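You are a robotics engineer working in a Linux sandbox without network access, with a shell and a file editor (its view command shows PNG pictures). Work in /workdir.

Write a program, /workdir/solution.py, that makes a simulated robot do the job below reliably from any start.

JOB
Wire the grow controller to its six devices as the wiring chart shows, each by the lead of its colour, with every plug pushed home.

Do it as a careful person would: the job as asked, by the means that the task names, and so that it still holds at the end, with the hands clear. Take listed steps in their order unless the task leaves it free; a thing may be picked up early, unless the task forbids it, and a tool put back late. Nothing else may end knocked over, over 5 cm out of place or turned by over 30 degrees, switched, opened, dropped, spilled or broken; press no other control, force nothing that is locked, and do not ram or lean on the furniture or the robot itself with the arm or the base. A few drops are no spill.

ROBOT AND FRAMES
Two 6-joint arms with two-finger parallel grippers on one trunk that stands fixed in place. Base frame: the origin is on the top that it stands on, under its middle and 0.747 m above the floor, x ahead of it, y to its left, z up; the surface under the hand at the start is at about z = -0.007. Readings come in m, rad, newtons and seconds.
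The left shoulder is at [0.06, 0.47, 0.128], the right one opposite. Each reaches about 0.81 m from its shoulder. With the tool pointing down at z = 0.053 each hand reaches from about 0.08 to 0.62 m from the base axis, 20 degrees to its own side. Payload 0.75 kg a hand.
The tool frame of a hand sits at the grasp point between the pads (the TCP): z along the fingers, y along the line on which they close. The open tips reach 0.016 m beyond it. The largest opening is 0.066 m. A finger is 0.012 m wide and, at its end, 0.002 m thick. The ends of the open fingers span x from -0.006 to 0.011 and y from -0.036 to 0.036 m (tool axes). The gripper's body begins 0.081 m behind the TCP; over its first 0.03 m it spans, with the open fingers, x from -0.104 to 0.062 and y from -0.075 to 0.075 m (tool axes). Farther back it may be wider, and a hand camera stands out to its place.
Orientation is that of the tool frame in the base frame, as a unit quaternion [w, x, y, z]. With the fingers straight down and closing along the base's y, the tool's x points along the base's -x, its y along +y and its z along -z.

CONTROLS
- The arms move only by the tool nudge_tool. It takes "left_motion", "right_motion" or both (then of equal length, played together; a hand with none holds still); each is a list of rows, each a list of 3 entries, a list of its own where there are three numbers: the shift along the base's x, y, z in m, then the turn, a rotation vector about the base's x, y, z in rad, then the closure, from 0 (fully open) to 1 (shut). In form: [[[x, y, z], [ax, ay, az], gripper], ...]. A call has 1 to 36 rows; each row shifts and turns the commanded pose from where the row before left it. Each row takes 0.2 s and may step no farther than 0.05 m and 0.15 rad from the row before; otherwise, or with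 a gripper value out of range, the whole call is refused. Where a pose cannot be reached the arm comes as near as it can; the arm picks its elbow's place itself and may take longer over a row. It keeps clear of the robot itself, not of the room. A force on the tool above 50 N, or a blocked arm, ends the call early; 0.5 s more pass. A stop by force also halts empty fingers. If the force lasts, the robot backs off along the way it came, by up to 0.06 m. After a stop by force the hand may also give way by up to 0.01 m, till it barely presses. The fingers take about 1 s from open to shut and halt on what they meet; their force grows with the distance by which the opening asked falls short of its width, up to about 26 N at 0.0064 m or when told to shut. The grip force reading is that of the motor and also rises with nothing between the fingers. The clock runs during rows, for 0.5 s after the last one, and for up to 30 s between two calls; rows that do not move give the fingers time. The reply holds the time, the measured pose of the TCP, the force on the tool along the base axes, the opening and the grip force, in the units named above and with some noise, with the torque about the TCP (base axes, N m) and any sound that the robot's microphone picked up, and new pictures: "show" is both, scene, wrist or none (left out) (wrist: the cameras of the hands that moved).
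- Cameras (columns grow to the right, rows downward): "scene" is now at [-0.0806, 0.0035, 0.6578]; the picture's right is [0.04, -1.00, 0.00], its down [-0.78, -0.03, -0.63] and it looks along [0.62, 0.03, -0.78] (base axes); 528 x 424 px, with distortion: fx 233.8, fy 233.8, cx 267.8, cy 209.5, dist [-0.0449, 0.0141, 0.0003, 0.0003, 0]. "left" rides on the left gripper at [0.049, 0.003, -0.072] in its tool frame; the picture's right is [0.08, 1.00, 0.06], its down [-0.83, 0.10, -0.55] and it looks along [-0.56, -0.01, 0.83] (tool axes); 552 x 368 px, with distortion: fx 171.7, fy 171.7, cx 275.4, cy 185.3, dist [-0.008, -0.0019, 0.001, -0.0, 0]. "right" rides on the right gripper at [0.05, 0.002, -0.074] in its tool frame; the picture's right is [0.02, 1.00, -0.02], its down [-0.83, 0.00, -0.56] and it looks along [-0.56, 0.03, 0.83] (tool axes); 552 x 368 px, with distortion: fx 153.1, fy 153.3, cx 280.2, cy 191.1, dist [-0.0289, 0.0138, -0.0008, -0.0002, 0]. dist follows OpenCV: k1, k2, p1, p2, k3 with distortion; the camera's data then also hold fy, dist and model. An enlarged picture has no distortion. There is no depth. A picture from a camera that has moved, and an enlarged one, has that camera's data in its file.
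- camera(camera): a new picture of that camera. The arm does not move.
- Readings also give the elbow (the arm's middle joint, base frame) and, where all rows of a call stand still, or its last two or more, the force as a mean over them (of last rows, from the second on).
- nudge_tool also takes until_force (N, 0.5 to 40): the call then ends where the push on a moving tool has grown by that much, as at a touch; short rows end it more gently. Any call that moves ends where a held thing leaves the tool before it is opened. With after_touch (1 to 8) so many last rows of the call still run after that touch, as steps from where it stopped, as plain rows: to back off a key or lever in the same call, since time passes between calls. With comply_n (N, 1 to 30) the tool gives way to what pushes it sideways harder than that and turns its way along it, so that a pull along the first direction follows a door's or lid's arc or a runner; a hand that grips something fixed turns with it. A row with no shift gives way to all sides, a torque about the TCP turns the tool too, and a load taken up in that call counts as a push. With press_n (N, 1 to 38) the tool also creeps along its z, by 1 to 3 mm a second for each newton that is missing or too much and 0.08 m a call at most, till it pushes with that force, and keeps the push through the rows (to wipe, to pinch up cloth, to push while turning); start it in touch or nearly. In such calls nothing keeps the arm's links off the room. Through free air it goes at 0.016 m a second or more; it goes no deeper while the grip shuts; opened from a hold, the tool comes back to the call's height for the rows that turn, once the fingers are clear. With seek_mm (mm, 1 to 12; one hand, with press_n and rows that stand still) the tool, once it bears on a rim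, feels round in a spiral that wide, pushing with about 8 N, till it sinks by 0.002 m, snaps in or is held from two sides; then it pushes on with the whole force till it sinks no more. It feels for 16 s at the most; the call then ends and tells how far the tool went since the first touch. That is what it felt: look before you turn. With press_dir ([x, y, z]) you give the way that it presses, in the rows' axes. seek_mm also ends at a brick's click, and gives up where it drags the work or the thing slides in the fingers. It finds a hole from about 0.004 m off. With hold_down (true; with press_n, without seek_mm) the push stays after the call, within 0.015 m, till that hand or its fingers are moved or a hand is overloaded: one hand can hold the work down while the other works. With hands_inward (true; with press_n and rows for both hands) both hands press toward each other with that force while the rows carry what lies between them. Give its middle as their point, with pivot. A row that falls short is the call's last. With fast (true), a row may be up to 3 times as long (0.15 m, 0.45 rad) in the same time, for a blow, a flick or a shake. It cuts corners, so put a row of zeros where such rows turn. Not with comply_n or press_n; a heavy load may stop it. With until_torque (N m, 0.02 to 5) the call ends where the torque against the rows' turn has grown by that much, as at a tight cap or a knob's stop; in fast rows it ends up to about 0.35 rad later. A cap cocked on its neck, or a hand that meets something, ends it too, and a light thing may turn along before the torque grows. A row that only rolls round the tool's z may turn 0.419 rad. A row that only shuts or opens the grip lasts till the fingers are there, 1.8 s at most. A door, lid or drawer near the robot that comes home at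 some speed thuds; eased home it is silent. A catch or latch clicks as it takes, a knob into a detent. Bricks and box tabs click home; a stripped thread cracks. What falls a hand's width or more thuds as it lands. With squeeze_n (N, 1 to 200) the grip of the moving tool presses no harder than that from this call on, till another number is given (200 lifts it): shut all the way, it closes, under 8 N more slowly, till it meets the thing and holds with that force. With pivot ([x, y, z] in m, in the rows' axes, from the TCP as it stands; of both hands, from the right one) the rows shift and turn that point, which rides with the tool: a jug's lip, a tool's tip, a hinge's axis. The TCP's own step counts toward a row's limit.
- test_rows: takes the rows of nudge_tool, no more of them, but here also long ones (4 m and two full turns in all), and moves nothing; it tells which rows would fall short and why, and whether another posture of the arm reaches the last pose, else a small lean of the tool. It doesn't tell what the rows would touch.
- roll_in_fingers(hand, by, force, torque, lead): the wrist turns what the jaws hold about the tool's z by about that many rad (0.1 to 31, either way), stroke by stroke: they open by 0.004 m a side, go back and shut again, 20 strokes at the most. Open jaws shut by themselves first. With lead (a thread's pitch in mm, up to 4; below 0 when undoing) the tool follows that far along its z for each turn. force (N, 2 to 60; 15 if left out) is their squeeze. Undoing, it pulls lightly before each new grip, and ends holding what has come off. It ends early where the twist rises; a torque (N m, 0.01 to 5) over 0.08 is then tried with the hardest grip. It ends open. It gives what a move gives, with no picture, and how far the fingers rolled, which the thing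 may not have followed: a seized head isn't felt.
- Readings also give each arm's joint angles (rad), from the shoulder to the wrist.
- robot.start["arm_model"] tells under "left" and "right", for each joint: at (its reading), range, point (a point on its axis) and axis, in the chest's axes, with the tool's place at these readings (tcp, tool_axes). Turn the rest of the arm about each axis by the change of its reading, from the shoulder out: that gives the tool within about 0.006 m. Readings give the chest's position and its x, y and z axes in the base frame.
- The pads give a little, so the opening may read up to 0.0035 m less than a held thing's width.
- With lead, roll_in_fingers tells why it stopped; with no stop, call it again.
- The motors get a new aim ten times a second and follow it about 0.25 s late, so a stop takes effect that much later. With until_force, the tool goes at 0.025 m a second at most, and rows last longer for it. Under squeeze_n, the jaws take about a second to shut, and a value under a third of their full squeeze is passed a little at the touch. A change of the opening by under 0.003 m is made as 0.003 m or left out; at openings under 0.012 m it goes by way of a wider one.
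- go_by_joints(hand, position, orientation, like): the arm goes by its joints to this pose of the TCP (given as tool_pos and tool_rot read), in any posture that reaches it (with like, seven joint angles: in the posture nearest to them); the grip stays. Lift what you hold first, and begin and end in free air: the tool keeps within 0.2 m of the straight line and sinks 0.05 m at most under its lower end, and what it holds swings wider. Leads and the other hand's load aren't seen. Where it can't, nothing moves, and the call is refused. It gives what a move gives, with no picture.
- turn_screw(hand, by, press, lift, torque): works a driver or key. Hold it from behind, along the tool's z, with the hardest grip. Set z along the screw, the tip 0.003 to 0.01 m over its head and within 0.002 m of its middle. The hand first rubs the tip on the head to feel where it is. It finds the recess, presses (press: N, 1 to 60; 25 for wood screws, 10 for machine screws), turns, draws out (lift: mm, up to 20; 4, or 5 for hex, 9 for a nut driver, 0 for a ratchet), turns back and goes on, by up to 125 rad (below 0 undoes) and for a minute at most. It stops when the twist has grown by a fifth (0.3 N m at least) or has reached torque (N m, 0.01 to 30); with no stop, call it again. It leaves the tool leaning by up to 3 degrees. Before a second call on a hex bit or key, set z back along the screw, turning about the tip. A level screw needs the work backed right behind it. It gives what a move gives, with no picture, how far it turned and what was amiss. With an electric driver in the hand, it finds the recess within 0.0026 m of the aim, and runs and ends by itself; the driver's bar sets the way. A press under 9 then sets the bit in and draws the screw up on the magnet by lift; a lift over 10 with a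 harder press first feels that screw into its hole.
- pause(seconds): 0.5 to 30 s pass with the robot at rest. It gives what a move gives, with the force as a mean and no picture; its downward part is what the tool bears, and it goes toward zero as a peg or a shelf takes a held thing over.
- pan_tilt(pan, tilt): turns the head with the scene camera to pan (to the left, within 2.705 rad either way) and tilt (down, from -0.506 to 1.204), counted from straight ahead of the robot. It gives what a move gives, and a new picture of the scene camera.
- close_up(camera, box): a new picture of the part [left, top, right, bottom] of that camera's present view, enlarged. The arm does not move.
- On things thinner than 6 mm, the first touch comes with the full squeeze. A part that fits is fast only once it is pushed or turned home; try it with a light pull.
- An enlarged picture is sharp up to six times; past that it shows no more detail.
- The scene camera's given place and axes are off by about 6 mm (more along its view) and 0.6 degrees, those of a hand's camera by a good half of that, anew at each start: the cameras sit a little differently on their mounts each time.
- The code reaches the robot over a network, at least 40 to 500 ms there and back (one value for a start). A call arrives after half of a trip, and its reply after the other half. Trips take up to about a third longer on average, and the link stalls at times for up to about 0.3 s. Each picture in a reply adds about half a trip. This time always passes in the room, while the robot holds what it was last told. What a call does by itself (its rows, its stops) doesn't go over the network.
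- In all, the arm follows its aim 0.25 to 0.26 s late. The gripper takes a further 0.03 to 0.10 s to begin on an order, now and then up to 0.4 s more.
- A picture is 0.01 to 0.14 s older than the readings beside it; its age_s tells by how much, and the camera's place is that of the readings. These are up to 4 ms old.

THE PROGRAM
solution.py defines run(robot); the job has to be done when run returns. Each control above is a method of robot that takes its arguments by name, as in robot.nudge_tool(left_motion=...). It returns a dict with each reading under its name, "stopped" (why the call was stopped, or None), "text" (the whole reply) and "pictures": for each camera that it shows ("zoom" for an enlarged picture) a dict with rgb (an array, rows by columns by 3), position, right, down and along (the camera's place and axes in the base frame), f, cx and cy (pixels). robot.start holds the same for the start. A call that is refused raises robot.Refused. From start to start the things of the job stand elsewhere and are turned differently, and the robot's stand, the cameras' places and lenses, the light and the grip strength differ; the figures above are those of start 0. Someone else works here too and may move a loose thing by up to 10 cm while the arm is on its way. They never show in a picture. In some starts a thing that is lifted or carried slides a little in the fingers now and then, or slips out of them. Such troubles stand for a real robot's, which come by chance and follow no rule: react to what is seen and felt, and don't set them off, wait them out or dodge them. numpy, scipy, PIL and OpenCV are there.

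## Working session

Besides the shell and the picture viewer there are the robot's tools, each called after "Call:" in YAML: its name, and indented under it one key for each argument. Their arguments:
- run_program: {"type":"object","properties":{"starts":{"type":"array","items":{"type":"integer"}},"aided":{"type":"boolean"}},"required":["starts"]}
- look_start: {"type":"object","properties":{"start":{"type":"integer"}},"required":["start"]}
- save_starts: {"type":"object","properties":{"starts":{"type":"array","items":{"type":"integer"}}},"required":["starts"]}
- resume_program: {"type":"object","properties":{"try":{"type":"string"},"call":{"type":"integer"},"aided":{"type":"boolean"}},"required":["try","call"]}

Start 0 reads:
time: 0.0
left_tool_pos: [0.3177, 0.1577, 0.2391]
left_tool_rot: [-0.003, 0.0, 1.0, 0.005]
left_wrist_force: [0.0, 0.6, 0.1]
left_torque: [-0.06, -0.03, -0.01]
left_grip_width: 0.0659
left_finger_force: 0.0
left_joint angles: [0.881, 0.168, 0.0, 1.321, 0.0, 1.667, 0.88]
left_elbow: [0.129, 0.3858, 0.4141]
right_tool_pos: [0.3349, -0.1163, 0.2673]
right_tool_rot: [-0.004, 0.0, 1.0, -0.005]
right_wrist_force: [-0.5, 0.8, 0.3]
right_torque: [0.05, -0.04, 0.0]
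right_grip_width: 0.0659
right_finger_force: 0.1
right_joint angles: [0.909, 0.358, 0.0, 0.946, 0.0, 1.85, 0.909]
right_elbow: [0.1589, -0.343, 0.388]
chest position: [0.0, -0.0001, 0.1279]
chest axes: [[1.0, 0.0, 0.0], [0.0, 1.0, 0.0], [0.0, 0.0, 1.0]]
head pan, tilt: [0.044, 0.895]
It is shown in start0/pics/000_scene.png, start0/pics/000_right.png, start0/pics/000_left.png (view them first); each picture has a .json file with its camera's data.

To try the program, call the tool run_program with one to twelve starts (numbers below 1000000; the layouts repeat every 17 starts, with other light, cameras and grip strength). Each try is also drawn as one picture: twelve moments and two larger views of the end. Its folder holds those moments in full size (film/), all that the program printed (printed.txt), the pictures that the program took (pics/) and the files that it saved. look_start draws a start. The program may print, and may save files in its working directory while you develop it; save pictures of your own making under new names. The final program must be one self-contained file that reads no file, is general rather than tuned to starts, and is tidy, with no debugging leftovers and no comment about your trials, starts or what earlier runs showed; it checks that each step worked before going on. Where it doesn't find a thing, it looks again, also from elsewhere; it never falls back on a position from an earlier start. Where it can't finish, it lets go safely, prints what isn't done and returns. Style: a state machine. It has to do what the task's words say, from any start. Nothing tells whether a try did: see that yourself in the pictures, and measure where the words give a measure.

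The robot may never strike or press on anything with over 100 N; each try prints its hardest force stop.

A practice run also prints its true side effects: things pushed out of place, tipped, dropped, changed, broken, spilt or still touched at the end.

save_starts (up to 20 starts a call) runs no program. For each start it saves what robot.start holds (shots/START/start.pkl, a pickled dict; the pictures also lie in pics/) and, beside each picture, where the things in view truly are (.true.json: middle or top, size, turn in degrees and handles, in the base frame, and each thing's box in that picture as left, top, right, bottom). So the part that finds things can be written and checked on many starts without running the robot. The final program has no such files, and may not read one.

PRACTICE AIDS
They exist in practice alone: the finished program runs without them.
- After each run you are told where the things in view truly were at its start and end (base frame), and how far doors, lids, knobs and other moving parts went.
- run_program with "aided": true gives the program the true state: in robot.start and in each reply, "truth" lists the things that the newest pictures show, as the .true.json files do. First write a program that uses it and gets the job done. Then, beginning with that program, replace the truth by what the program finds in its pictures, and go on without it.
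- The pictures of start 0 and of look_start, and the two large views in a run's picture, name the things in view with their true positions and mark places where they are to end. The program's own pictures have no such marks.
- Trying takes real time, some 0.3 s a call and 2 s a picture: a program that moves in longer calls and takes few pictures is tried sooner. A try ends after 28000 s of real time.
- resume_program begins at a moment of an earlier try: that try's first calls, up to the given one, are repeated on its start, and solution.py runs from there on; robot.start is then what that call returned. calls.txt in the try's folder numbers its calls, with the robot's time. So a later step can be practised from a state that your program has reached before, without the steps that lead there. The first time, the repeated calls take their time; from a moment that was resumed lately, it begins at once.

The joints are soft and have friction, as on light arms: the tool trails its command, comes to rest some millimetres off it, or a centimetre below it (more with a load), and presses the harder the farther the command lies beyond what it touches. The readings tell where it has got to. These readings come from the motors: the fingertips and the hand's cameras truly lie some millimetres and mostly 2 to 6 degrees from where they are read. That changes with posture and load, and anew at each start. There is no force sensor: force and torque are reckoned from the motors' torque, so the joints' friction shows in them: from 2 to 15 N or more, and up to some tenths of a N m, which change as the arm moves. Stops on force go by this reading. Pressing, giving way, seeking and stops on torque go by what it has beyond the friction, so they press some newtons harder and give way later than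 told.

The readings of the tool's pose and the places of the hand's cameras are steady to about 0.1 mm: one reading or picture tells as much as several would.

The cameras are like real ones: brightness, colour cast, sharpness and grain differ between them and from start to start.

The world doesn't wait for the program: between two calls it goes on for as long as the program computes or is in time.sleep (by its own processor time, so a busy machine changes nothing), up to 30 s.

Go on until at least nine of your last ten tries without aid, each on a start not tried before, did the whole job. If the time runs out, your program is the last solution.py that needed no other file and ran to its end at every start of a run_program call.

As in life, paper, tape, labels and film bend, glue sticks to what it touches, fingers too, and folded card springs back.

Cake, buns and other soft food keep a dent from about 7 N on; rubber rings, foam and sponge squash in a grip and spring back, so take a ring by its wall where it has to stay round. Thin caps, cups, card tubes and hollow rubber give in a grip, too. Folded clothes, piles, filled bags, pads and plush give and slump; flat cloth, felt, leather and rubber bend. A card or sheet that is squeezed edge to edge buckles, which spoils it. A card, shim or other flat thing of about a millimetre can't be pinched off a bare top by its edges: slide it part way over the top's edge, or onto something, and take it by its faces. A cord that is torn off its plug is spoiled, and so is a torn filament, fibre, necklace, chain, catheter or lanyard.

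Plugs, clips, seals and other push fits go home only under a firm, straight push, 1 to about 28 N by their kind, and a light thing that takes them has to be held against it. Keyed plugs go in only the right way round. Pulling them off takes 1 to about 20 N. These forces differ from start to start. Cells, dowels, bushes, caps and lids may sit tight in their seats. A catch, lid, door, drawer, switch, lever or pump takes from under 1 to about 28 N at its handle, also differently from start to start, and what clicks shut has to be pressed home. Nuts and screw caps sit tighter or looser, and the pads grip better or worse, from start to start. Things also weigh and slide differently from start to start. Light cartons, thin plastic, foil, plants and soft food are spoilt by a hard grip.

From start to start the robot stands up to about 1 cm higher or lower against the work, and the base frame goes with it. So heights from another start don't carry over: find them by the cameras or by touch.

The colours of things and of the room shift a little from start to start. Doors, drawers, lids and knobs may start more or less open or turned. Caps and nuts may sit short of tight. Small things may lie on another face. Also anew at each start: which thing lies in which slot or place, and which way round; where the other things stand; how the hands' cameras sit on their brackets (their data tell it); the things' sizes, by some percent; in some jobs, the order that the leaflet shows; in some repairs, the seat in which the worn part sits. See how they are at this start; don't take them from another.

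```bash
cd /workdir && ls -laR . | head -50 && cat start0/pics/*.json; nproc; free -g; python3 -c "import cv2, scipy, numpy; print(cv2.__version__, scipy.__version__, numpy.__version__)"; pip list 2>/dev/null
```

```text
.:
total 16
drwxr-xr-x  4 agent agent 4096 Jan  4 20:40 .
drwxr-xr-x 22 root  root  4096 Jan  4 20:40 ..
drwxr-xr-x  2 agent agent 4096 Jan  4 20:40 pics
drwxr-xr-x  3 agent agent 4096 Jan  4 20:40 start0

./pics:
total 8
drwxr-xr-x 2 agent agent 4096 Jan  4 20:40 .
drwxr-xr-x 4 agent agent 4096 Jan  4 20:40 ..

./start0:
total 12
drwxr-xr-x 3 agent agent 4096 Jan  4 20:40 .
drwxr-xr-x 4 agent agent 4096 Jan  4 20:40 ..
drwxr-xr-x 2 agent agent 4096 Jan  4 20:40 pics

./start0/pics:
total 940
drwxr-xr-x 2 agent agent   4096 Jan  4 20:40 .
drwxr-xr-x 3 agent agent   4096 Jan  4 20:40 ..
-rw-r--r-- 1 agent agent    269 Jan  1  1970 000_left.json
-rw-r--r-- 1 agent agent 337618 Jan  1  1970 000_left.png
-rw-r--r-- 1 agent agent    278 Jan  1  1970 000_right.json
-rw-r--r-- 1 agent agent 263871 Jan  1  1970 000_right.png
-rw-r--r-- 1 agent agent    273 Jan  1  1970 000_scene.json
-rw-r--r-- 1 agent agent 332962 Jan  1  1970 000_scene.png
{"position": [0.27, 0.1607, 0.312], "right": [-0.0756, 0.9958, -0.0511], "down": [0.8317, 0.0913, 0.5476], "along": [0.55, -0.0012, -0.8352], "f": 171.7, "cx": 275.4, "cy": 185.3, "fy": 171.7, "dist": [-0.008, -0.0019, 0.001, -0.0, 0], "model": "radial", "age_s": 0.04}{"position": [0.2851, -0.1133, 0.3417], "right": [-0.0146, 0.9998, 0.0147], "down": [0.8305, 0.0039, 0.557], "along": [0.5568, 0.0204, -0.8304], "f": 153.1, "cx": 280.2, "cy": 191.1, "fy": 153.3, "dist": [-0.0289, 0.0138, -0.0008, -0.0002, 0], "model": "radial", "age_s": 0.029}{"position": [-0.0806, 0.0035, 0.6578], "right": [0.044, -0.999, 0.0], "down": [-0.7794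, -0.0343, -0.6256], "along": [0.625, 0.0275, -0.7802], "f": 233.8, "cx": 267.8, "cy": 209.5, "fy": 233.8, "dist": [-0.0449, 0.0141, 0.0003, 0.0003, 0], "model": "radial", "age_s": 0.04}2
               total        used        free      shared  buff/cache   available
Mem:               3           0           3           0           0           3
Swap:              0           0           0
4.12.0 1.16.1 2.3.5
```

View /workdir/start0/pics/000_scene.png

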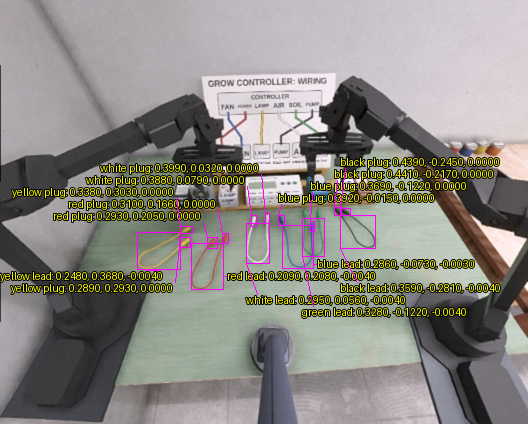

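View /workdir/start0/pics/000_right.png

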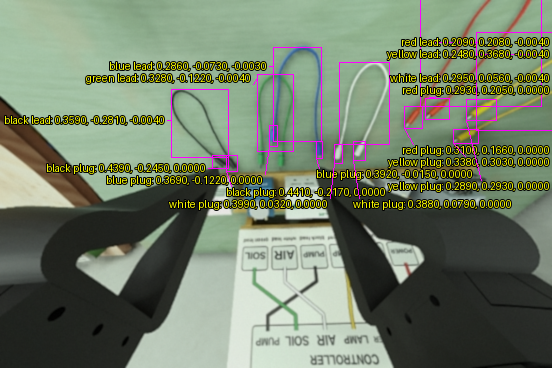

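View /workdir/start0/pics/000_left.png

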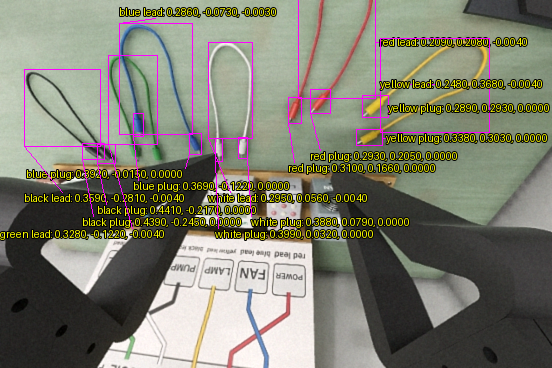

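Call:
save_starts:
  starts: [0,1,2,3,4,5,6,7,8,9,10,11,12,13,14,15,16]

```text
shots/0: start.pkl, pics/000_scene.true.json, pics/000_right.true.json, pics/000_left.true.json
shots/1: start.pkl, pics/000_scene.true.json, pics/000_right.true.json, pics/000_left.true.json
shots/2: start.pkl, pics/000_scene.true.json, pics/000_right.true.json, pics/000_left.true.json
shots/3: start.pkl, pics/000_scene.true.json, pics/000_right.true.json, pics/000_left.true.json
shots/4: start.pkl, pics/000_scene.true.json, pics/000_right.true.json, pics/000_left.true.json
shots/5: start.pkl, pics/000_scene.true.json, pics/000_right.true.json, pics/000_left.true.json
shots/6: start.pkl, pics/000_scene.true.json, pics/000_right.true.json, pics/000_left.true.json
shots/7: start.pkl, pics/000_scene.true.json, pics/000_right.true.json, pics/000_left.true.json
shots/8: start.pkl, pics/000_scene.true.json, pics/000_right.true.json, pics/000_left.true.json
shots/9: start.pkl, pics/000_scene.true.json, pics/000_right.true.json, pics/000_left.true.json
shots/10: start.pkl, pics/000_scene.true.json, pics/000_right.true.json, pics/000_left.true.json
shots/11: start.pkl, pics/000_scene.true.json, pics/000_right.true.json, pics/000_left.true.json
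shots/12: start.pkl, pics/000_scene.true.json, pics/000_right.true.json, pics/000_left.true.json
shots/13: start.pkl, pics/000_scene.true.json, pics/000_right.true.json, pics/000_left.true.json
shots/14: start.pkl, pics/000_scene.true.json, pics/000_right.true.json, pics/000_left.true.json
shots/15: start.pkl, pics/000_scene.true.json, pics/000_right.true.json, pics/000_left.true.json
shots/16: start.pkl, pics/000_scene.true.json, pics/000_right.true.json, pics/000_left.true.json
```

Call:
look_start:
  start: 1

```text
time: 0.0
left_tool_pos: [0.353, 0.2244, 0.2471]
left_tool_rot: [-0.003, 0.0, 1.0, 0.003]
left_wrist_force: [-1.4, 0.7, -0.5]
left_torque: [-0.04, -0.02, 0.0]
left_grip_width: 0.066
left_finger_force: 0.0
left_joint angles: [0.696, 0.087, 0.0, 1.4, 0.0, 1.665, 0.696]
left_elbow: [0.1249, 0.4153, 0.422]
right_tool_pos: [0.2884, -0.0303, 0.2451]
right_tool_rot: [-0.004, -0.001, 1.0, -0.006]
right_wrist_force: [2.6, 4.1, 4.6]
right_torque: [-0.14, 0.05, 0.0]
right_grip_width: 0.066
right_finger_force: 0.1
right_joint angles: [1.091, 0.586, 0.0, 0.644, 0.003, 1.925, 1.089]
right_elbow: [0.1599, -0.2788, 0.3451]
chest position: [-0.0001, 0.0, 0.128]
chest axes: [[1.0, -0.0001, 0.0], [0.0001, 1.0, 0.0], [0.0, 0.0, 1.0]]
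head pan, tilt: [0.113, 1.129]
pictures: runs/002_start1/pics/000_scene.png, runs/002_start1/pics/000_right.png, runs/002_start1/pics/000_left.png
```

```bash
cd /workdir && ls -R shots/0 && cat shots/0/pics/000_scene.true.json && python3 -c "
import pickle
d=pickle.load(open('shots/0/start.pkl','rb'))
for k,v in d.items():
    if k=='pictures':
        for c,p in v.items(): print(c,{a:(b if a!='rgb' else b.shape) for a,b in p.items()})
    else: print(k,':',v)
"
```

```text
shots/0:
pics
start.pkl

shots/0/pics:
000_left.json
000_left.png
000_left.true.json
000_right.json
000_right.png
000_right.true.json
000_scene.json
000_scene.png
000_scene.true.json
{"time_s": 0.0, "things": [{"name": "red lead", "centre": [0.209, 0.208, -0.004], "corners": [[0.147, 0.196, -0.005], [0.291, 0.171, 0.0], [0.276, 0.215, 0.0], [0.15, 0.234, -0.005]], "top_z": 0.0, "box": [191, 243, 223, 289]}, {"name": "red plug", "centre": [0.293, 0.205, 0.0], "size": [0.013, 0.013, 0.043], "yaw": -121.0, "tilt": 90, "foot_top_z": [-0.007, 0.007], "box": [207, 237, 217, 248]}, {"name": "red plug", "centre": [0.31, 0.166, 0.0], "size": [0.013, 0.013, 0.043], "yaw": -103.0, "tilt": 90, "foot_top_z": [-0.007, 0.007], "box": [222, 233, 228, 243]}, {"name": "blue lead", "centre": [0.286, -0.073, -0.003], "corners": [[0.227, -0.056, -0.004], [0.242, -0.107, 0.0], [0.35, -0.12, 0.0], [0.374, -0.022, 0.0]], "top_z": 0.0, "box": [282, 225, 313, 268]}, {"name": "blue plug", "centre": [0.392, -0.015, 0.0], "size": [0.013, 0.013, 0.043], "yaw": -71.0, "tilt": 90, "foot_top_z": [-0.007, 0.007], "box": [278, 215, 284, 225]}, {"name": "blue plug", "centre": [0.369, -0.122, 0.0], "size": [0.013, 0.013, 0.043], "yaw": -97.0, "tilt": 90, "foot_top_z": [-0.008, 0.007], "box": [310, 221, 314, 231]}, {"name": "yellow lead",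 "centre": [0.248, 0.368, -0.004], "corners": [[0.195, 0.393, -0.005], [0.274, 0.305, 0.0], [0.325, 0.317, 0.0], [0.23, 0.424, -0.005]], "top_z": 0.0, "box": [137, 232, 180, 269]}, {"name": "yellow plug", "centre": [0.338, 0.303, 0.0], "size": [0.013, 0.013, 0.043], "yaw": -138.0, "tilt": 90, "foot_top_z": [-0.007, 0.007], "box": [180, 226, 192, 233]}, {"name": "yellow plug", "centre": [0.289, 0.293, 0.0], "size": [0.013, 0.013, 0.043], "yaw": -127.0, "tilt": 90, "foot_top_z": [-0.007, 0.007], "box": [179, 237, 190, 247]}, {"name": "black lead", "centre": [0.359, -0.281, -0.004], "corners": [[0.302, -0.287, -0.005], [0.313, -0.322, -0.005], [0.426, -0.26, 0.0], [0.424, -0.226, 0.0]], "top_z": 0.0, "box": [340, 215, 375, 248]}, {"name": "black plug", "centre": [0.441, -0.217, 0.0], "size": [0.013, 0.013, 0.043], "yaw": -62.0, "tilt": 90, "foot_top_z": [-0.007, 0.007], "box": [334, 207, 341, 215]}, {"name": "black plug", "centre": [0.439, -0.245, 0.0], "size": [0.013, 0.013, 0.043], "yaw": -41.0, "tilt": 90, "foot_top_z": [-0.007, 0.007], "box": [340, 208, 350, 215]}, {"name": "white lead", "centre": [0.295, 0.056, -0.004], "corners": [[0.24, 0.036, -0.005], [0.377, 0.032, 0.0], [0.367, 0.082, 0.0], [0.241, 0.077, -0.005]], "top_z": 0.0, "box": [246, 223, 269, 263]}, {"name": "white plug", "centre": [0.388, 0.079, 0.0], "size": [0.013, 0.013, 0.047], "yaw": -99.0, "tilt": 90, "foot_top_z": [-0.007, 0.007], "box": [251, 215, 256, 226]}, {"name": "white plug", "centre": [0.399, 0.032, 0.0], "size": [0.013, 0.013, 0.047], "yaw": -90.0, "tilt": 90, "foot_top_z": [-0.007, 0.007], "box": [265, 213, 269, 223]}, {"name": "green lead", "centre": [0.328, -0.122, -0.004], "corners": [[0.271, -0.14, -0.005], [0.404, -0.148, 0.0], [0.405, -0.1, 0.0], [0.274, -0.1, -0.005]], "top_z": 0.0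, "box": [302, 218, 324, 256]}]}stopped : None
text : time: 0.0
left_tool_pos: [0.3177, 0.1577, 0.2391]
left_tool_rot: [-0.003, 0.0, 1.0, 0.005]
left_wrist_force: [0.0, 0.6, 0.1]
left_torque: [-0.06, -0.03, -0.01]
left_grip_width: 0.0659
left_finger_force: 0.0
left_joint angles: [0.881, 0.168, 0.0, 1.321, 0.0, 1.667, 0.88]
left_elbow: [0.129, 0.3858, 0.4141]
right_tool_pos: [0.3349, -0.1163, 0.2673]
right_tool_rot: [-0.004, 0.0, 1.0, -0.005]
right_wrist_force: [-0.5, 0.8, 0.3]
right_torque: [0.05, -0.04, 0.0]
right_grip_width: 0.0659
right_finger_force: 0.1
right_joint angles: [0.909, 0.358, 0.0, 0.946, 0.0, 1.85, 0.909]
right_elbow: [0.1589, -0.343, 0.388]
chest position: [0.0, -0.0001, 0.1279]
chest axes: [[1.0, 0.0, 0.0], [0.0, 1.0, 0.0], [0.0, 0.0, 1.0]]
head pan, tilt: [0.044, 0.895]
time : 0.0
left_tool_pos : [0.3177, 0.1577, 0.2391]
left_tool_rot : [-0.003, 0.0, 1.0, 0.005]
left_wrist_force : [0.0, 0.6, 0.1]
left_torque : [-0.06, -0.03, -0.01]
left_grip_width : 0.0659
left_finger_force : 0.0
left_joint angles : [0.881, 0.168, 0.0, 1.321, 0.0, 1.667, 0.88]
left_elbow : [0.129, 0.3858, 0.4141]
right_tool_pos : [0.3349, -0.1163, 0.2673]
right_tool_rot : [-0.004, 0.0, 1.0, -0.005]
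right_wrist_force : [-0.5, 0.8, 0.3]
right_torque : [0.05, -0.04, 0.0]
right_grip_width : 0.0659
right_finger_force : 0.1
right_joint angles : [0.909, 0.358, 0.0, 0.946, 0.0, 1.85, 0.909]
right_elbow : [0.1589, -0.343, 0.388]
chest position : [0.0, -0.0001, 0.1279]
chest axes : [[1.0, 0.0, 0.0], [0.0, 1.0, 0.0], [0.0, 0.0, 1.0]]
head pan, tilt : [0.044, 0.895]
scene {'position': array([-0.0806,  0.0035,  0.6578]), 'right': array([ 0.044, -0.999,  0.   ]), 'down': array([-0.7794, -0.0343, -0.6256]), 'along': array([ 0.625 ,  0.0275, -0.7802]), 'f': 233.8, 'cx': 267.8, 'cy': 209.5, 'fy': 233.8, 'dist': array([-0.0449,  0.0141,  0.0003,  0.0003,  0.    ]), 'model': 'radial', 'age_s': 0.04, 'rgb': (424, 528, 3)}
right {'position': array([ 0.2851, -0.1133,  0.3417]), 'right': array([-0.0146,  0.9998,  0.0147]), 'down': array([0.8305, 0.0039, 0.557 ]), 'along': array([ 0.5568,  0.0204, -0.8304]), 'f': 153.1, 'cx': 280.2, 'cy': 191.1, 'fy': 153.3, 'dist': array([-0.0289,  0.0138, -0.0008, -0.0002,  0.    ]), 'model': 'radial', 'age_s': 0.029, 'rgb': (368, 552, 3)}
left {'position': array([0.27  , 0.1607, 0.312 ]), 'right': array([-0.0756,  0.9958, -0.0511]), 'down': array([0.8317, 0.0913, 0.5476]), 'along': array([ 0.55  , -0.0012, -0.8352]), 'f': 171.7, 'cx': 275.4, 'cy': 185.3, 'fy': 171.7, 'dist': array([-0.008 , -0.0019,  0.001 , -0.    ,  0.    ]), 'model': 'radial', 'age_s': 0.04, 'rgb': (368, 552, 3)}
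arm_model : {'left': {'at': [0.88104, 0.1672, 0.0, 1.32034, -0.00017, 1.66714, 0.88034], 'range': [[-3.05433, 3.05433], [-1.81514, 1.22173], [0.0, 0.0], [0.03491, 3.10669], [-3.05433, 3.05433], [-1.8326, 2.19911], [-3.05433, 3.05433]], 'point': [[0.06, 0.47, -0.048], [0.06, 0.47, 0.0], [0.06, 0.47, 0.0], [0.1291, 0.3862, 0.2859], [0.256, 0.2325, 0.3026], [0.3194, 0.1556, 0.3109], [0.3185, 0.1567, 0.2062]], 'axis': [[0.0, 0.0, -1.0], [0.7714, 0.6364, 0.0], [0.0, 0.0, 0.0], [0.7714, 0.6364, 0.0], [-0.6342, 0.7687, -0.0832], [0.7714, 0.6364, 0.0002], [0.0082, -0.0102, 0.9999]], 'slides': [False, False, False, False, False, False, False], 'tcp': [0.3178, 0.1576, 0.1112], 'tool_axes': [[-1.0, -0.0002, 0.0074], [-0.0001, 0.9999, 0.0102], [-0.0074, 0.0102, -0.9999]]}, 'right': {'at': [0.91019, 0.35832, 0.0, 0.94632, -0.00052, 1.8504, 0.90844], 'range': [[-3.05433, 3.05433], [-1.81514, 1.22173], [0.0, 0.0], [0.03491, 3.10669], [-3.05433, 3.05433], [-1.8326, 2.19911], [-3.05433, 3.05433]], 'point': [[0.06, -0.47, -0.048], [0.06, -0.47, 0.0], [0.06, -0.47, 0.0], [0.1588, -0.3429, 0.2601], [0.2772, -0.1905, 0.3127], [0.3364, -0.1144, 0.339], [0.3356, -0.1155, 0.2343]], 'axis': [[0.0, 0.0, 1.0], [-0.7896, 0.6136, 0.0], [0.0, 0.0, 0.0], [-0.7896, 0.6136, 0.0], [0.592, 0.7618, 0.263], [-0.7895, 0.6138, -0.0005], [-0.0079, -0.011, -0.9999]], 'slides': [False, False, False, False, False, False, False], 'tcp': [0.3349, -0.1165, 0.1393], 'tool_axes': [[-1.0, -0.0007, 0.0071], [-0.0008, 0.9999, -0.0109], [-0.0071, -0.0109, -0.9999]]}}
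```

View /workdir/runs/002_start1/pics/000_scene.png

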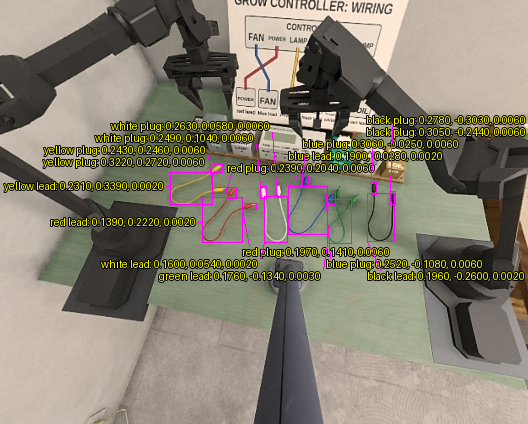

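```bash
cd /workdir && mkdir -p dev && python3 -c "
import pickle, numpy as np, cv2, json
ims=[]
for s in range(17):
    d=pickle.load(open(f'shots/{s}/start.pkl','rb'))
    im=d['pictures']['scene']['rgb'].copy()
    cv2.putText(im,str(s),(5,30),0,1,(255,0,0),2)
    ims.append(im)
    p=d['pictures']
    print(s,d['head pan, tilt'],d['left_tool_pos'],d['right_tool_pos'],[ (c,p[c]['f'],p[c]['rgb'].shape) for c in p], p['scene']['position'])
ims.append(ims[0]*0)
for k in range(2):
    g=np.vstack([np.hstack(ims[9*k+3*i:9*k+3*i+3]) for i in range(3)])
    cv2.imwrite(f'dev/all{k}.png',g[...,::-1])
for s in range(17):
    seen={}
    for c in ['scene','left','right']:
        for t in json.load(open(f'shots/{s}/pics/000_{c}.true.json'))['things']:
            seen[(t['name'],tuple(t.get('centre',t.get('top',[]))))]=t
    print('---',s)
    for k,t in seen.items():
        if 'lead' in k[0]: continue
        if s<3 or 'plug' not in k[0]: print({a:b for a,b in t.items() if a!='box'})
"
```

```text
0 [0.044, 0.895] [0.3177, 0.1577, 0.2391] [0.3349, -0.1163, 0.2673] [('scene', 233.8, (424, 528, 3)), ('right', 153.1, (368, 552, 3)), ('left', 171.7, (368, 552, 3))] [-0.0806  0.0035  0.6578]
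1 [0.113, 1.129] [0.353, 0.2244, 0.2471] [0.2884, -0.0303, 0.2451] [('scene', 227.8, (424, 528, 3)), ('right', 174.5, (368, 552, 3)), ('left', 224.7, (368, 552, 3))] [-0.0969  0.0073  0.641 ]
2 [0.117, 1.052] [0.3478, 0.2333, 0.243] [0.2896, -0.013, 0.2415] [('scene', 286.9, (424, 528, 3)), ('right', 167.0, (368, 552, 3)), ('left', 156.4, (368, 552, 3))] [-0.0912  0.0082  0.6462]
3 [-0.096, 1.077] [0.3422, 0.0929, 0.2441] [0.2993, -0.1899, 0.3048] [('scene', 224.9, (424, 528, 3)), ('right', 136.3, (368, 552, 3)), ('left', 158.1, (368, 552, 3))] [-0.0928 -0.0064  0.6445]
4 [0.099, 1.054] [0.2658, 0.3238, 0.3498] [0.3002, -0.4697, 0.326] [('scene', 263.6, (424, 528, 3)), ('right', 176.2, (368, 552, 3)), ('left', 159.1, (368, 552, 3))] [-0.0912  0.0068  0.646 ]
5 [0.063, 0.962] [0.3313, 0.1264, 0.2373] [0.2966, -0.1944, 0.3066] [('scene', 297.1, (424, 528, 3)), ('right', 221.2, (368, 552, 3)), ('left', 169.3, (368, 552, 3))] [-0.0847  0.0047  0.6528]
6 [-0.15, 1.197] [0.3416, 0.2421, 0.2477] [0.35, -0.0585, 0.2455] [('scene', 242.2, (424, 528, 3)), ('right', 164.2, (368, 552, 3)), ('left', 159.1, (368, 552, 3))] [-0.1024 -0.0087  0.6369]
7 [-0.164, 1.033] [0.321, 0.1509, 0.2374] [0.3305, -0.1269, 0.2363] [('scene', 278.3, (424, 528, 3)), ('right', 161.5, (368, 552, 3)), ('left', 229.5, (368, 552, 3))] [-0.0903 -0.0115  0.6475]
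8 [0.003, 1.04] [0.29, 0.2044, 0.3184] [0.3423, -0.0923, 0.2374] [('scene', 303.6, (424, 528, 3)), ('right', 163.3, (368, 552, 3)), ('left', 166.4, (368, 552, 3))] [-8.99e-02  2.00e-04  6.47e-01]
9 [0.037, 1.176] [0.3396, 0.1025, 0.2407] [0.3086, -0.1747, 0.268] [('scene', 224.4, (424, 528, 3)), ('right', 148.9, (368, 552, 3)), ('left', 200.8, (368, 552, 3))] [-0.1002  0.0022  0.6381]
10 [-0.215, 1.141] [0.3081, 0.1756, 0.2636] [0.3347, -0.1148, 0.2384] [('scene', 291.7, (424, 528, 3)), ('right', 199.1, (368, 552, 3)), ('left', 196.9, (368, 552, 3))] [-0.0988 -0.0133  0.6402]
11 [0.216, 1.089] [0.3179, 0.2734, 0.2996] [0.289, -0.0302, 0.2367] [('scene', 231.3, (424, 528, 3)), ('right', 162.4, (368, 552, 3)), ('left', 154.9, (368, 552, 3))] [-0.0949  0.0143  0.6437]
12 [-0.094, 0.941] [0.35, 0.0563, 0.2428] [0.3057, -0.1794, 0.2442] [('scene', 229.7, (424, 528, 3)), ('right', 216.9, (368, 552, 3)), ('left', 147.2, (368, 552, 3))] [-0.0837 -0.0071  0.6542]
13 [0.176, 1.082] [0.3106, 0.2814, 0.2975] [0.3504, -0.0539, 0.2428] [('scene', 255.5, (424, 528, 3)), ('right', 163.3, (368, 552, 3)), ('left', 188.0, (368, 552, 3))] [-0.0939  0.0119  0.6441]
14 [0.136, 1.0] [0.4002, 0.2871, 0.244] [0.2886, -0.0308, 0.2427] [('scene', 274.8, (424, 528, 3)), ('right', 194.8, (368, 552, 3)), ('left', 163.2, (368, 552, 3))] [-0.0878  0.0099  0.6498]
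15 [0.077, 1.059] [0.321, 0.15, 0.2735] [0.2726, -0.1004, 0.2835] [('scene', 289.8, (424, 528, 3)), ('right', 184.5, (368, 552, 3)), ('left', 255.8, (368, 552, 3))] [-0.0914  0.0052  0.6457]
16 [0.103, 0.988] [0.3475, 0.2332, 0.2375] [0.3463, -0.0733, 0.2348] [('scene', 291.1, (424, 528, 3)), ('right', 151.4, (368, 552, 3)), ('left', 141.1, (368, 552, 3))] [-0.0867  0.0075  0.6508]
--- 0
{'name': 'red plug', 'centre': [0.293, 0.205, 0.0], 'size': [0.013, 0.013, 0.043], 'yaw': -121.0, 'tilt': 90, 'foot_top_z': [-0.007, 0.007]}
{'name': 'red plug', 'centre': [0.31, 0.166, 0.0], 'size': [0.013, 0.013, 0.043], 'yaw': -103.0, 'tilt': 90, 'foot_top_z': [-0.007, 0.007]}
{'name': 'blue plug', 'centre': [0.392, -0.015, 0.0], 'size': [0.013, 0.013, 0.043], 'yaw': -71.0, 'tilt': 90, 'foot_top_z': [-0.007, 0.007]}
{'name': 'blue plug', 'centre': [0.369, -0.122, 0.0], 'size': [0.013, 0.013, 0.043], 'yaw': -97.0, 'tilt': 90, 'foot_top_z': [-0.008, 0.007]}
{'name': 'yellow plug', 'centre': [0.338, 0.303, 0.0], 'size': [0.013, 0.013, 0.043], 'yaw': -138.0, 'tilt': 90, 'foot_top_z': [-0.007, 0.007]}
{'name': 'yellow plug', 'centre': [0.289, 0.293, 0.0], 'size': [0.013, 0.013, 0.043], 'yaw': -127.0, 'tilt': 90, 'foot_top_z': [-0.007, 0.007]}
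{'name': 'black plug', 'centre': [0.441, -0.217, 0.0], 'size': [0.013, 0.013, 0.043], 'yaw': -62.0, 'tilt': 90, 'foot_top_z': [-0.007, 0.007]}
{'name': 'black plug', 'centre': [0.439, -0.245, 0.0], 'size': [0.013, 0.013, 0.043], 'yaw': -41.0, 'tilt': 90, 'foot_top_z': [-0.007, 0.007]}
{'name': 'white plug', 'centre': [0.388, 0.079, 0.0], 'size': [0.013, 0.013, 0.047], 'yaw': -99.0, 'tilt': 90, 'foot_top_z': [-0.007, 0.007]}
{'name': 'white plug', 'centre': [0.399, 0.032, 0.0], 'size': [0.013, 0.013, 0.047], 'yaw': -90.0, 'tilt': 90, 'foot_top_z': [-0.007, 0.007]}
--- 1
{'name': 'red plug', 'centre': [0.239, 0.204, 0.006], 'size': [0.014, 0.014, 0.044], 'yaw': -110.0, 'tilt': 90, 'foot_top_z': [-0.001, 0.013]}
{'name': 'red plug', 'centre': [0.197, 0.141, 0.006], 'size': [0.014, 0.014, 0.044], 'yaw': -153.0, 'tilt': 90, 'foot_top_z': [-0.001, 0.013]}
{'name': 'blue plug', 'centre': [0.306, -0.025, 0.006], 'size': [0.014, 0.014, 0.044], 'yaw': -101.0, 'tilt': 90, 'foot_top_z': [-0.001, 0.013]}
{'name': 'blue plug', 'centre': [0.252, -0.108, 0.006], 'size': [0.014, 0.014, 0.044], 'yaw': -119.0, 'tilt': 90, 'foot_top_z': [-0.001, 0.013]}
{'name': 'yellow plug', 'centre': [0.322, 0.272, 0.006], 'size': [0.014, 0.014, 0.044], 'yaw': -131.0, 'tilt': 90, 'foot_top_z': [-0.001, 0.013]}
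{'name': 'yellow plug', 'centre': [0.243, 0.246, 0.006], 'size': [0.014, 0.014, 0.044], 'yaw': -163.0, 'tilt': 90, 'foot_top_z': [-0.001, 0.013]}
{'name': 'black plug', 'centre': [0.305, -0.244, 0.006], 'size': [0.014, 0.014, 0.044], 'yaw': -90.0, 'tilt': 90, 'foot_top_z': [-0.001, 0.013]}
{'name': 'black plug', 'centre': [0.278, -0.303, 0.006], 'size': [0.014, 0.014, 0.044], 'yaw': -96.0, 'tilt': 90, 'foot_top_z': [-0.001, 0.013]}
{'name': 'white plug', 'centre': [0.249, 0.104, 0.006], 'size': [0.014, 0.014, 0.048], 'yaw': -72.0, 'tilt': 90, 'foot_top_z': [-0.001, 0.013]}
{'name': 'white plug', 'centre': [0.263, 0.058, 0.006], 'size': [0.014, 0.014, 0.048], 'yaw': -74.0, 'tilt': 90, 'foot_top_z': [-0.001, 0.013]}
--- 2
{'name': 'red plug', 'centre': [0.293, 0.164, 0.002], 'size': [0.014, 0.014, 0.045], 'yaw': -125.0, 'tilt': 90, 'foot_top_z': [-0.005, 0.009]}
{'name': 'red plug', 'centre': [0.271, 0.148, 0.002], 'size': [0.014, 0.014, 0.045], 'yaw': -89.0, 'tilt': 90, 'foot_top_z': [-0.005, 0.009]}
{'name': 'blue plug', 'centre': [0.323, 0.005, 0.002], 'size': [0.014, 0.014, 0.045], 'yaw': -112.0, 'tilt': 90, 'foot_top_z': [-0.005, 0.009]}
{'name': 'blue plug', 'centre': [0.279, -0.042, 0.002], 'size': [0.014, 0.014, 0.045], 'yaw': -119.0, 'tilt': 90, 'foot_top_z': [-0.005, 0.009]}
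{'name': 'yellow plug', 'centre': [0.27, 0.336, 0.002], 'size': [0.014, 0.014, 0.045], 'yaw': -70.0, 'tilt': 90, 'foot_top_z': [-0.005, 0.009]}
{'name': 'yellow plug', 'centre': [0.253, 0.258, 0.002], 'size': [0.014, 0.014, 0.045], 'yaw': -73.0, 'tilt': 90, 'foot_top_z': [-0.005, 0.009]}
{'name': 'black plug', 'centre': [0.236, -0.179, 0.002], 'size': [0.014, 0.014, 0.045], 'yaw': -97.0, 'tilt': 90, 'foot_top_z': [-0.005, 0.009]}
{'name': 'black plug', 'centre': [0.229, -0.226, 0.002], 'size': [0.014, 0.014, 0.045], 'yaw': -98.0, 'tilt': 90, 'foot_top_z': [-0.005, 0.009]}
{'name': 'white plug', 'centre': [0.324, 0.117, 0.002], 'size': [0.014, 0.014, 0.05], 'yaw': -61.0, 'tilt': 90, 'foot_top_z': [-0.006, 0.009]}
{'name': 'white plug', 'centre': [0.282, 0.108, 0.002], 'size': [0.014, 0.014, 0.05], 'yaw': -74.0, 'tilt': 89, 'foot_top_z': [-0.007, 0.011]}
--- 3
--- 4
--- 5
--- 6
--- 7
--- 8
--- 9
--- 10
--- 11
--- 12
--- 13
--- 14
--- 15
--- 16
```

View /workdir/dev/all0.png

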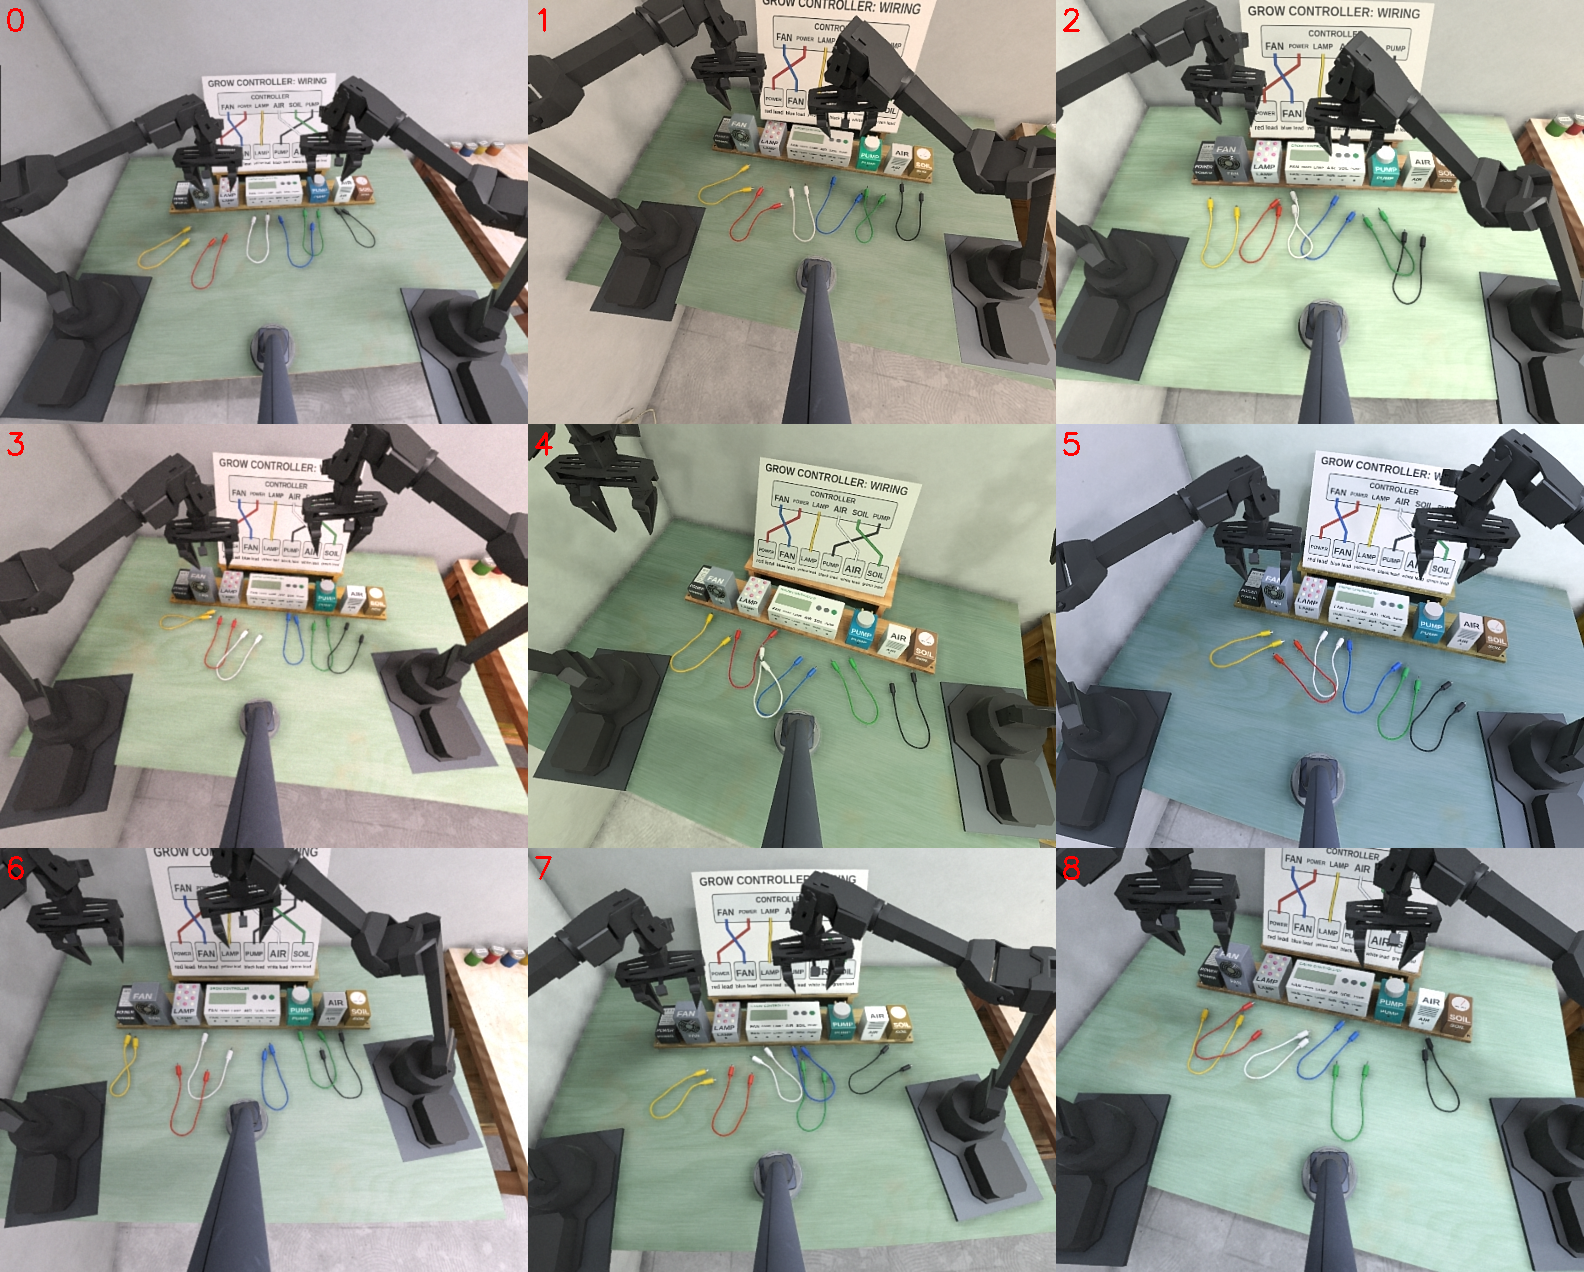

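View /workdir/dev/all1.png

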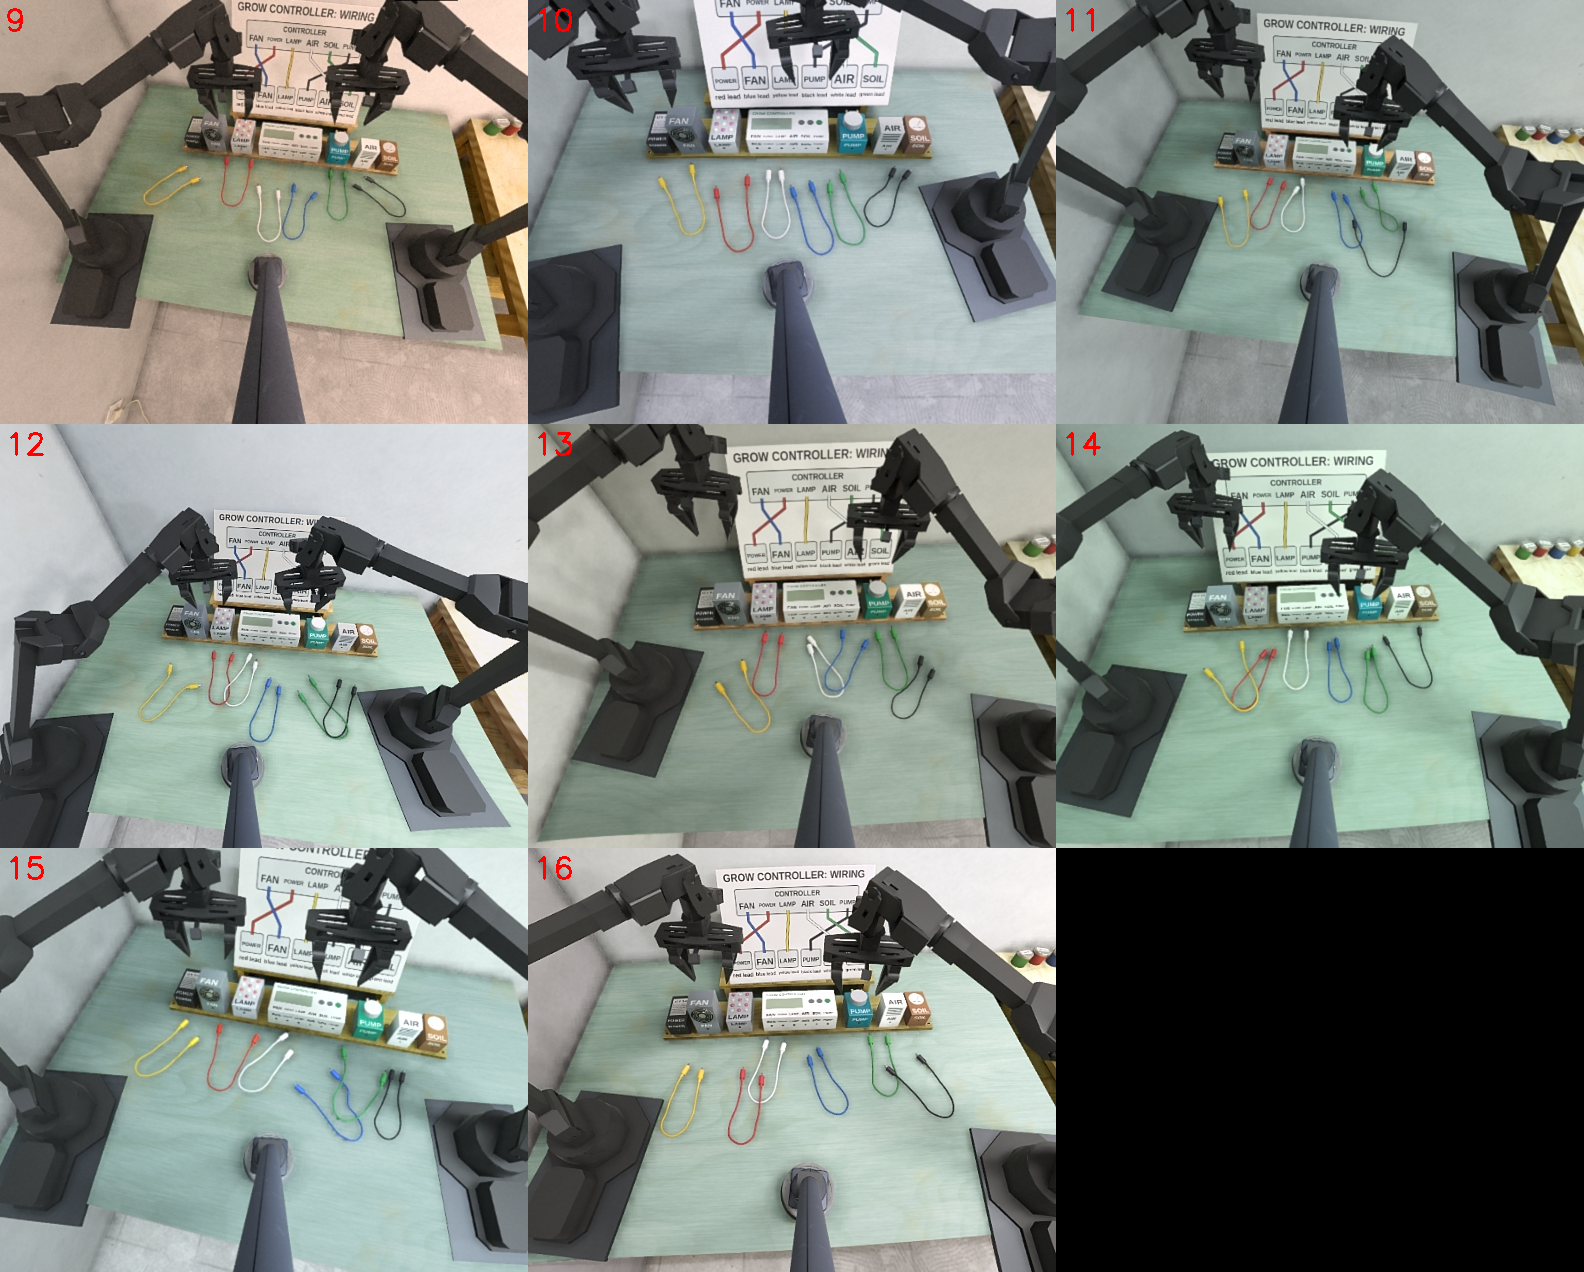

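```bash
cd /workdir && cat > solution.py <<'EOF'
import numpy as np, pickle
def run(robot):
    s=robot.start
    print(s.get('truth'))
    L=np.array(s['left_tool_pos']);R=np.array(s['right_tool_pos'])
    n=10
    dl=(np.array([0.28,0.42,0.28])-L)/n; dr=(np.array([0.28,-0.42,0.28])-R)/n
    r=robot.nudge_tool(left_motion=[[list(dl),[0,0,0],0]]*n,right_motion=[[list(dr),[0,0,0],0]]*n,show='both')
    print(r['text'])
    r=robot.pan_tilt(pan=0,tilt=0.95)
    print(r['text'])
    out=[r]
    for box in ([150,130,390,320],[200,50,350,170],[170,140,258,210],[235,140,323,210],[300,140,388,210],[240,190,328,260],[180,200,268,270],[300,180,388,250]):
        r=robot.close_up(camera='scene',box=box)
        print(r['text'], {k:(v if k!='rgb' else v.shape) for k,v in r['pictures']['zoom'].items()})
        out.append(r)
    pickle.dump(out,open('out.pkl','wb'))
EOF
```

```text
(no output)
```

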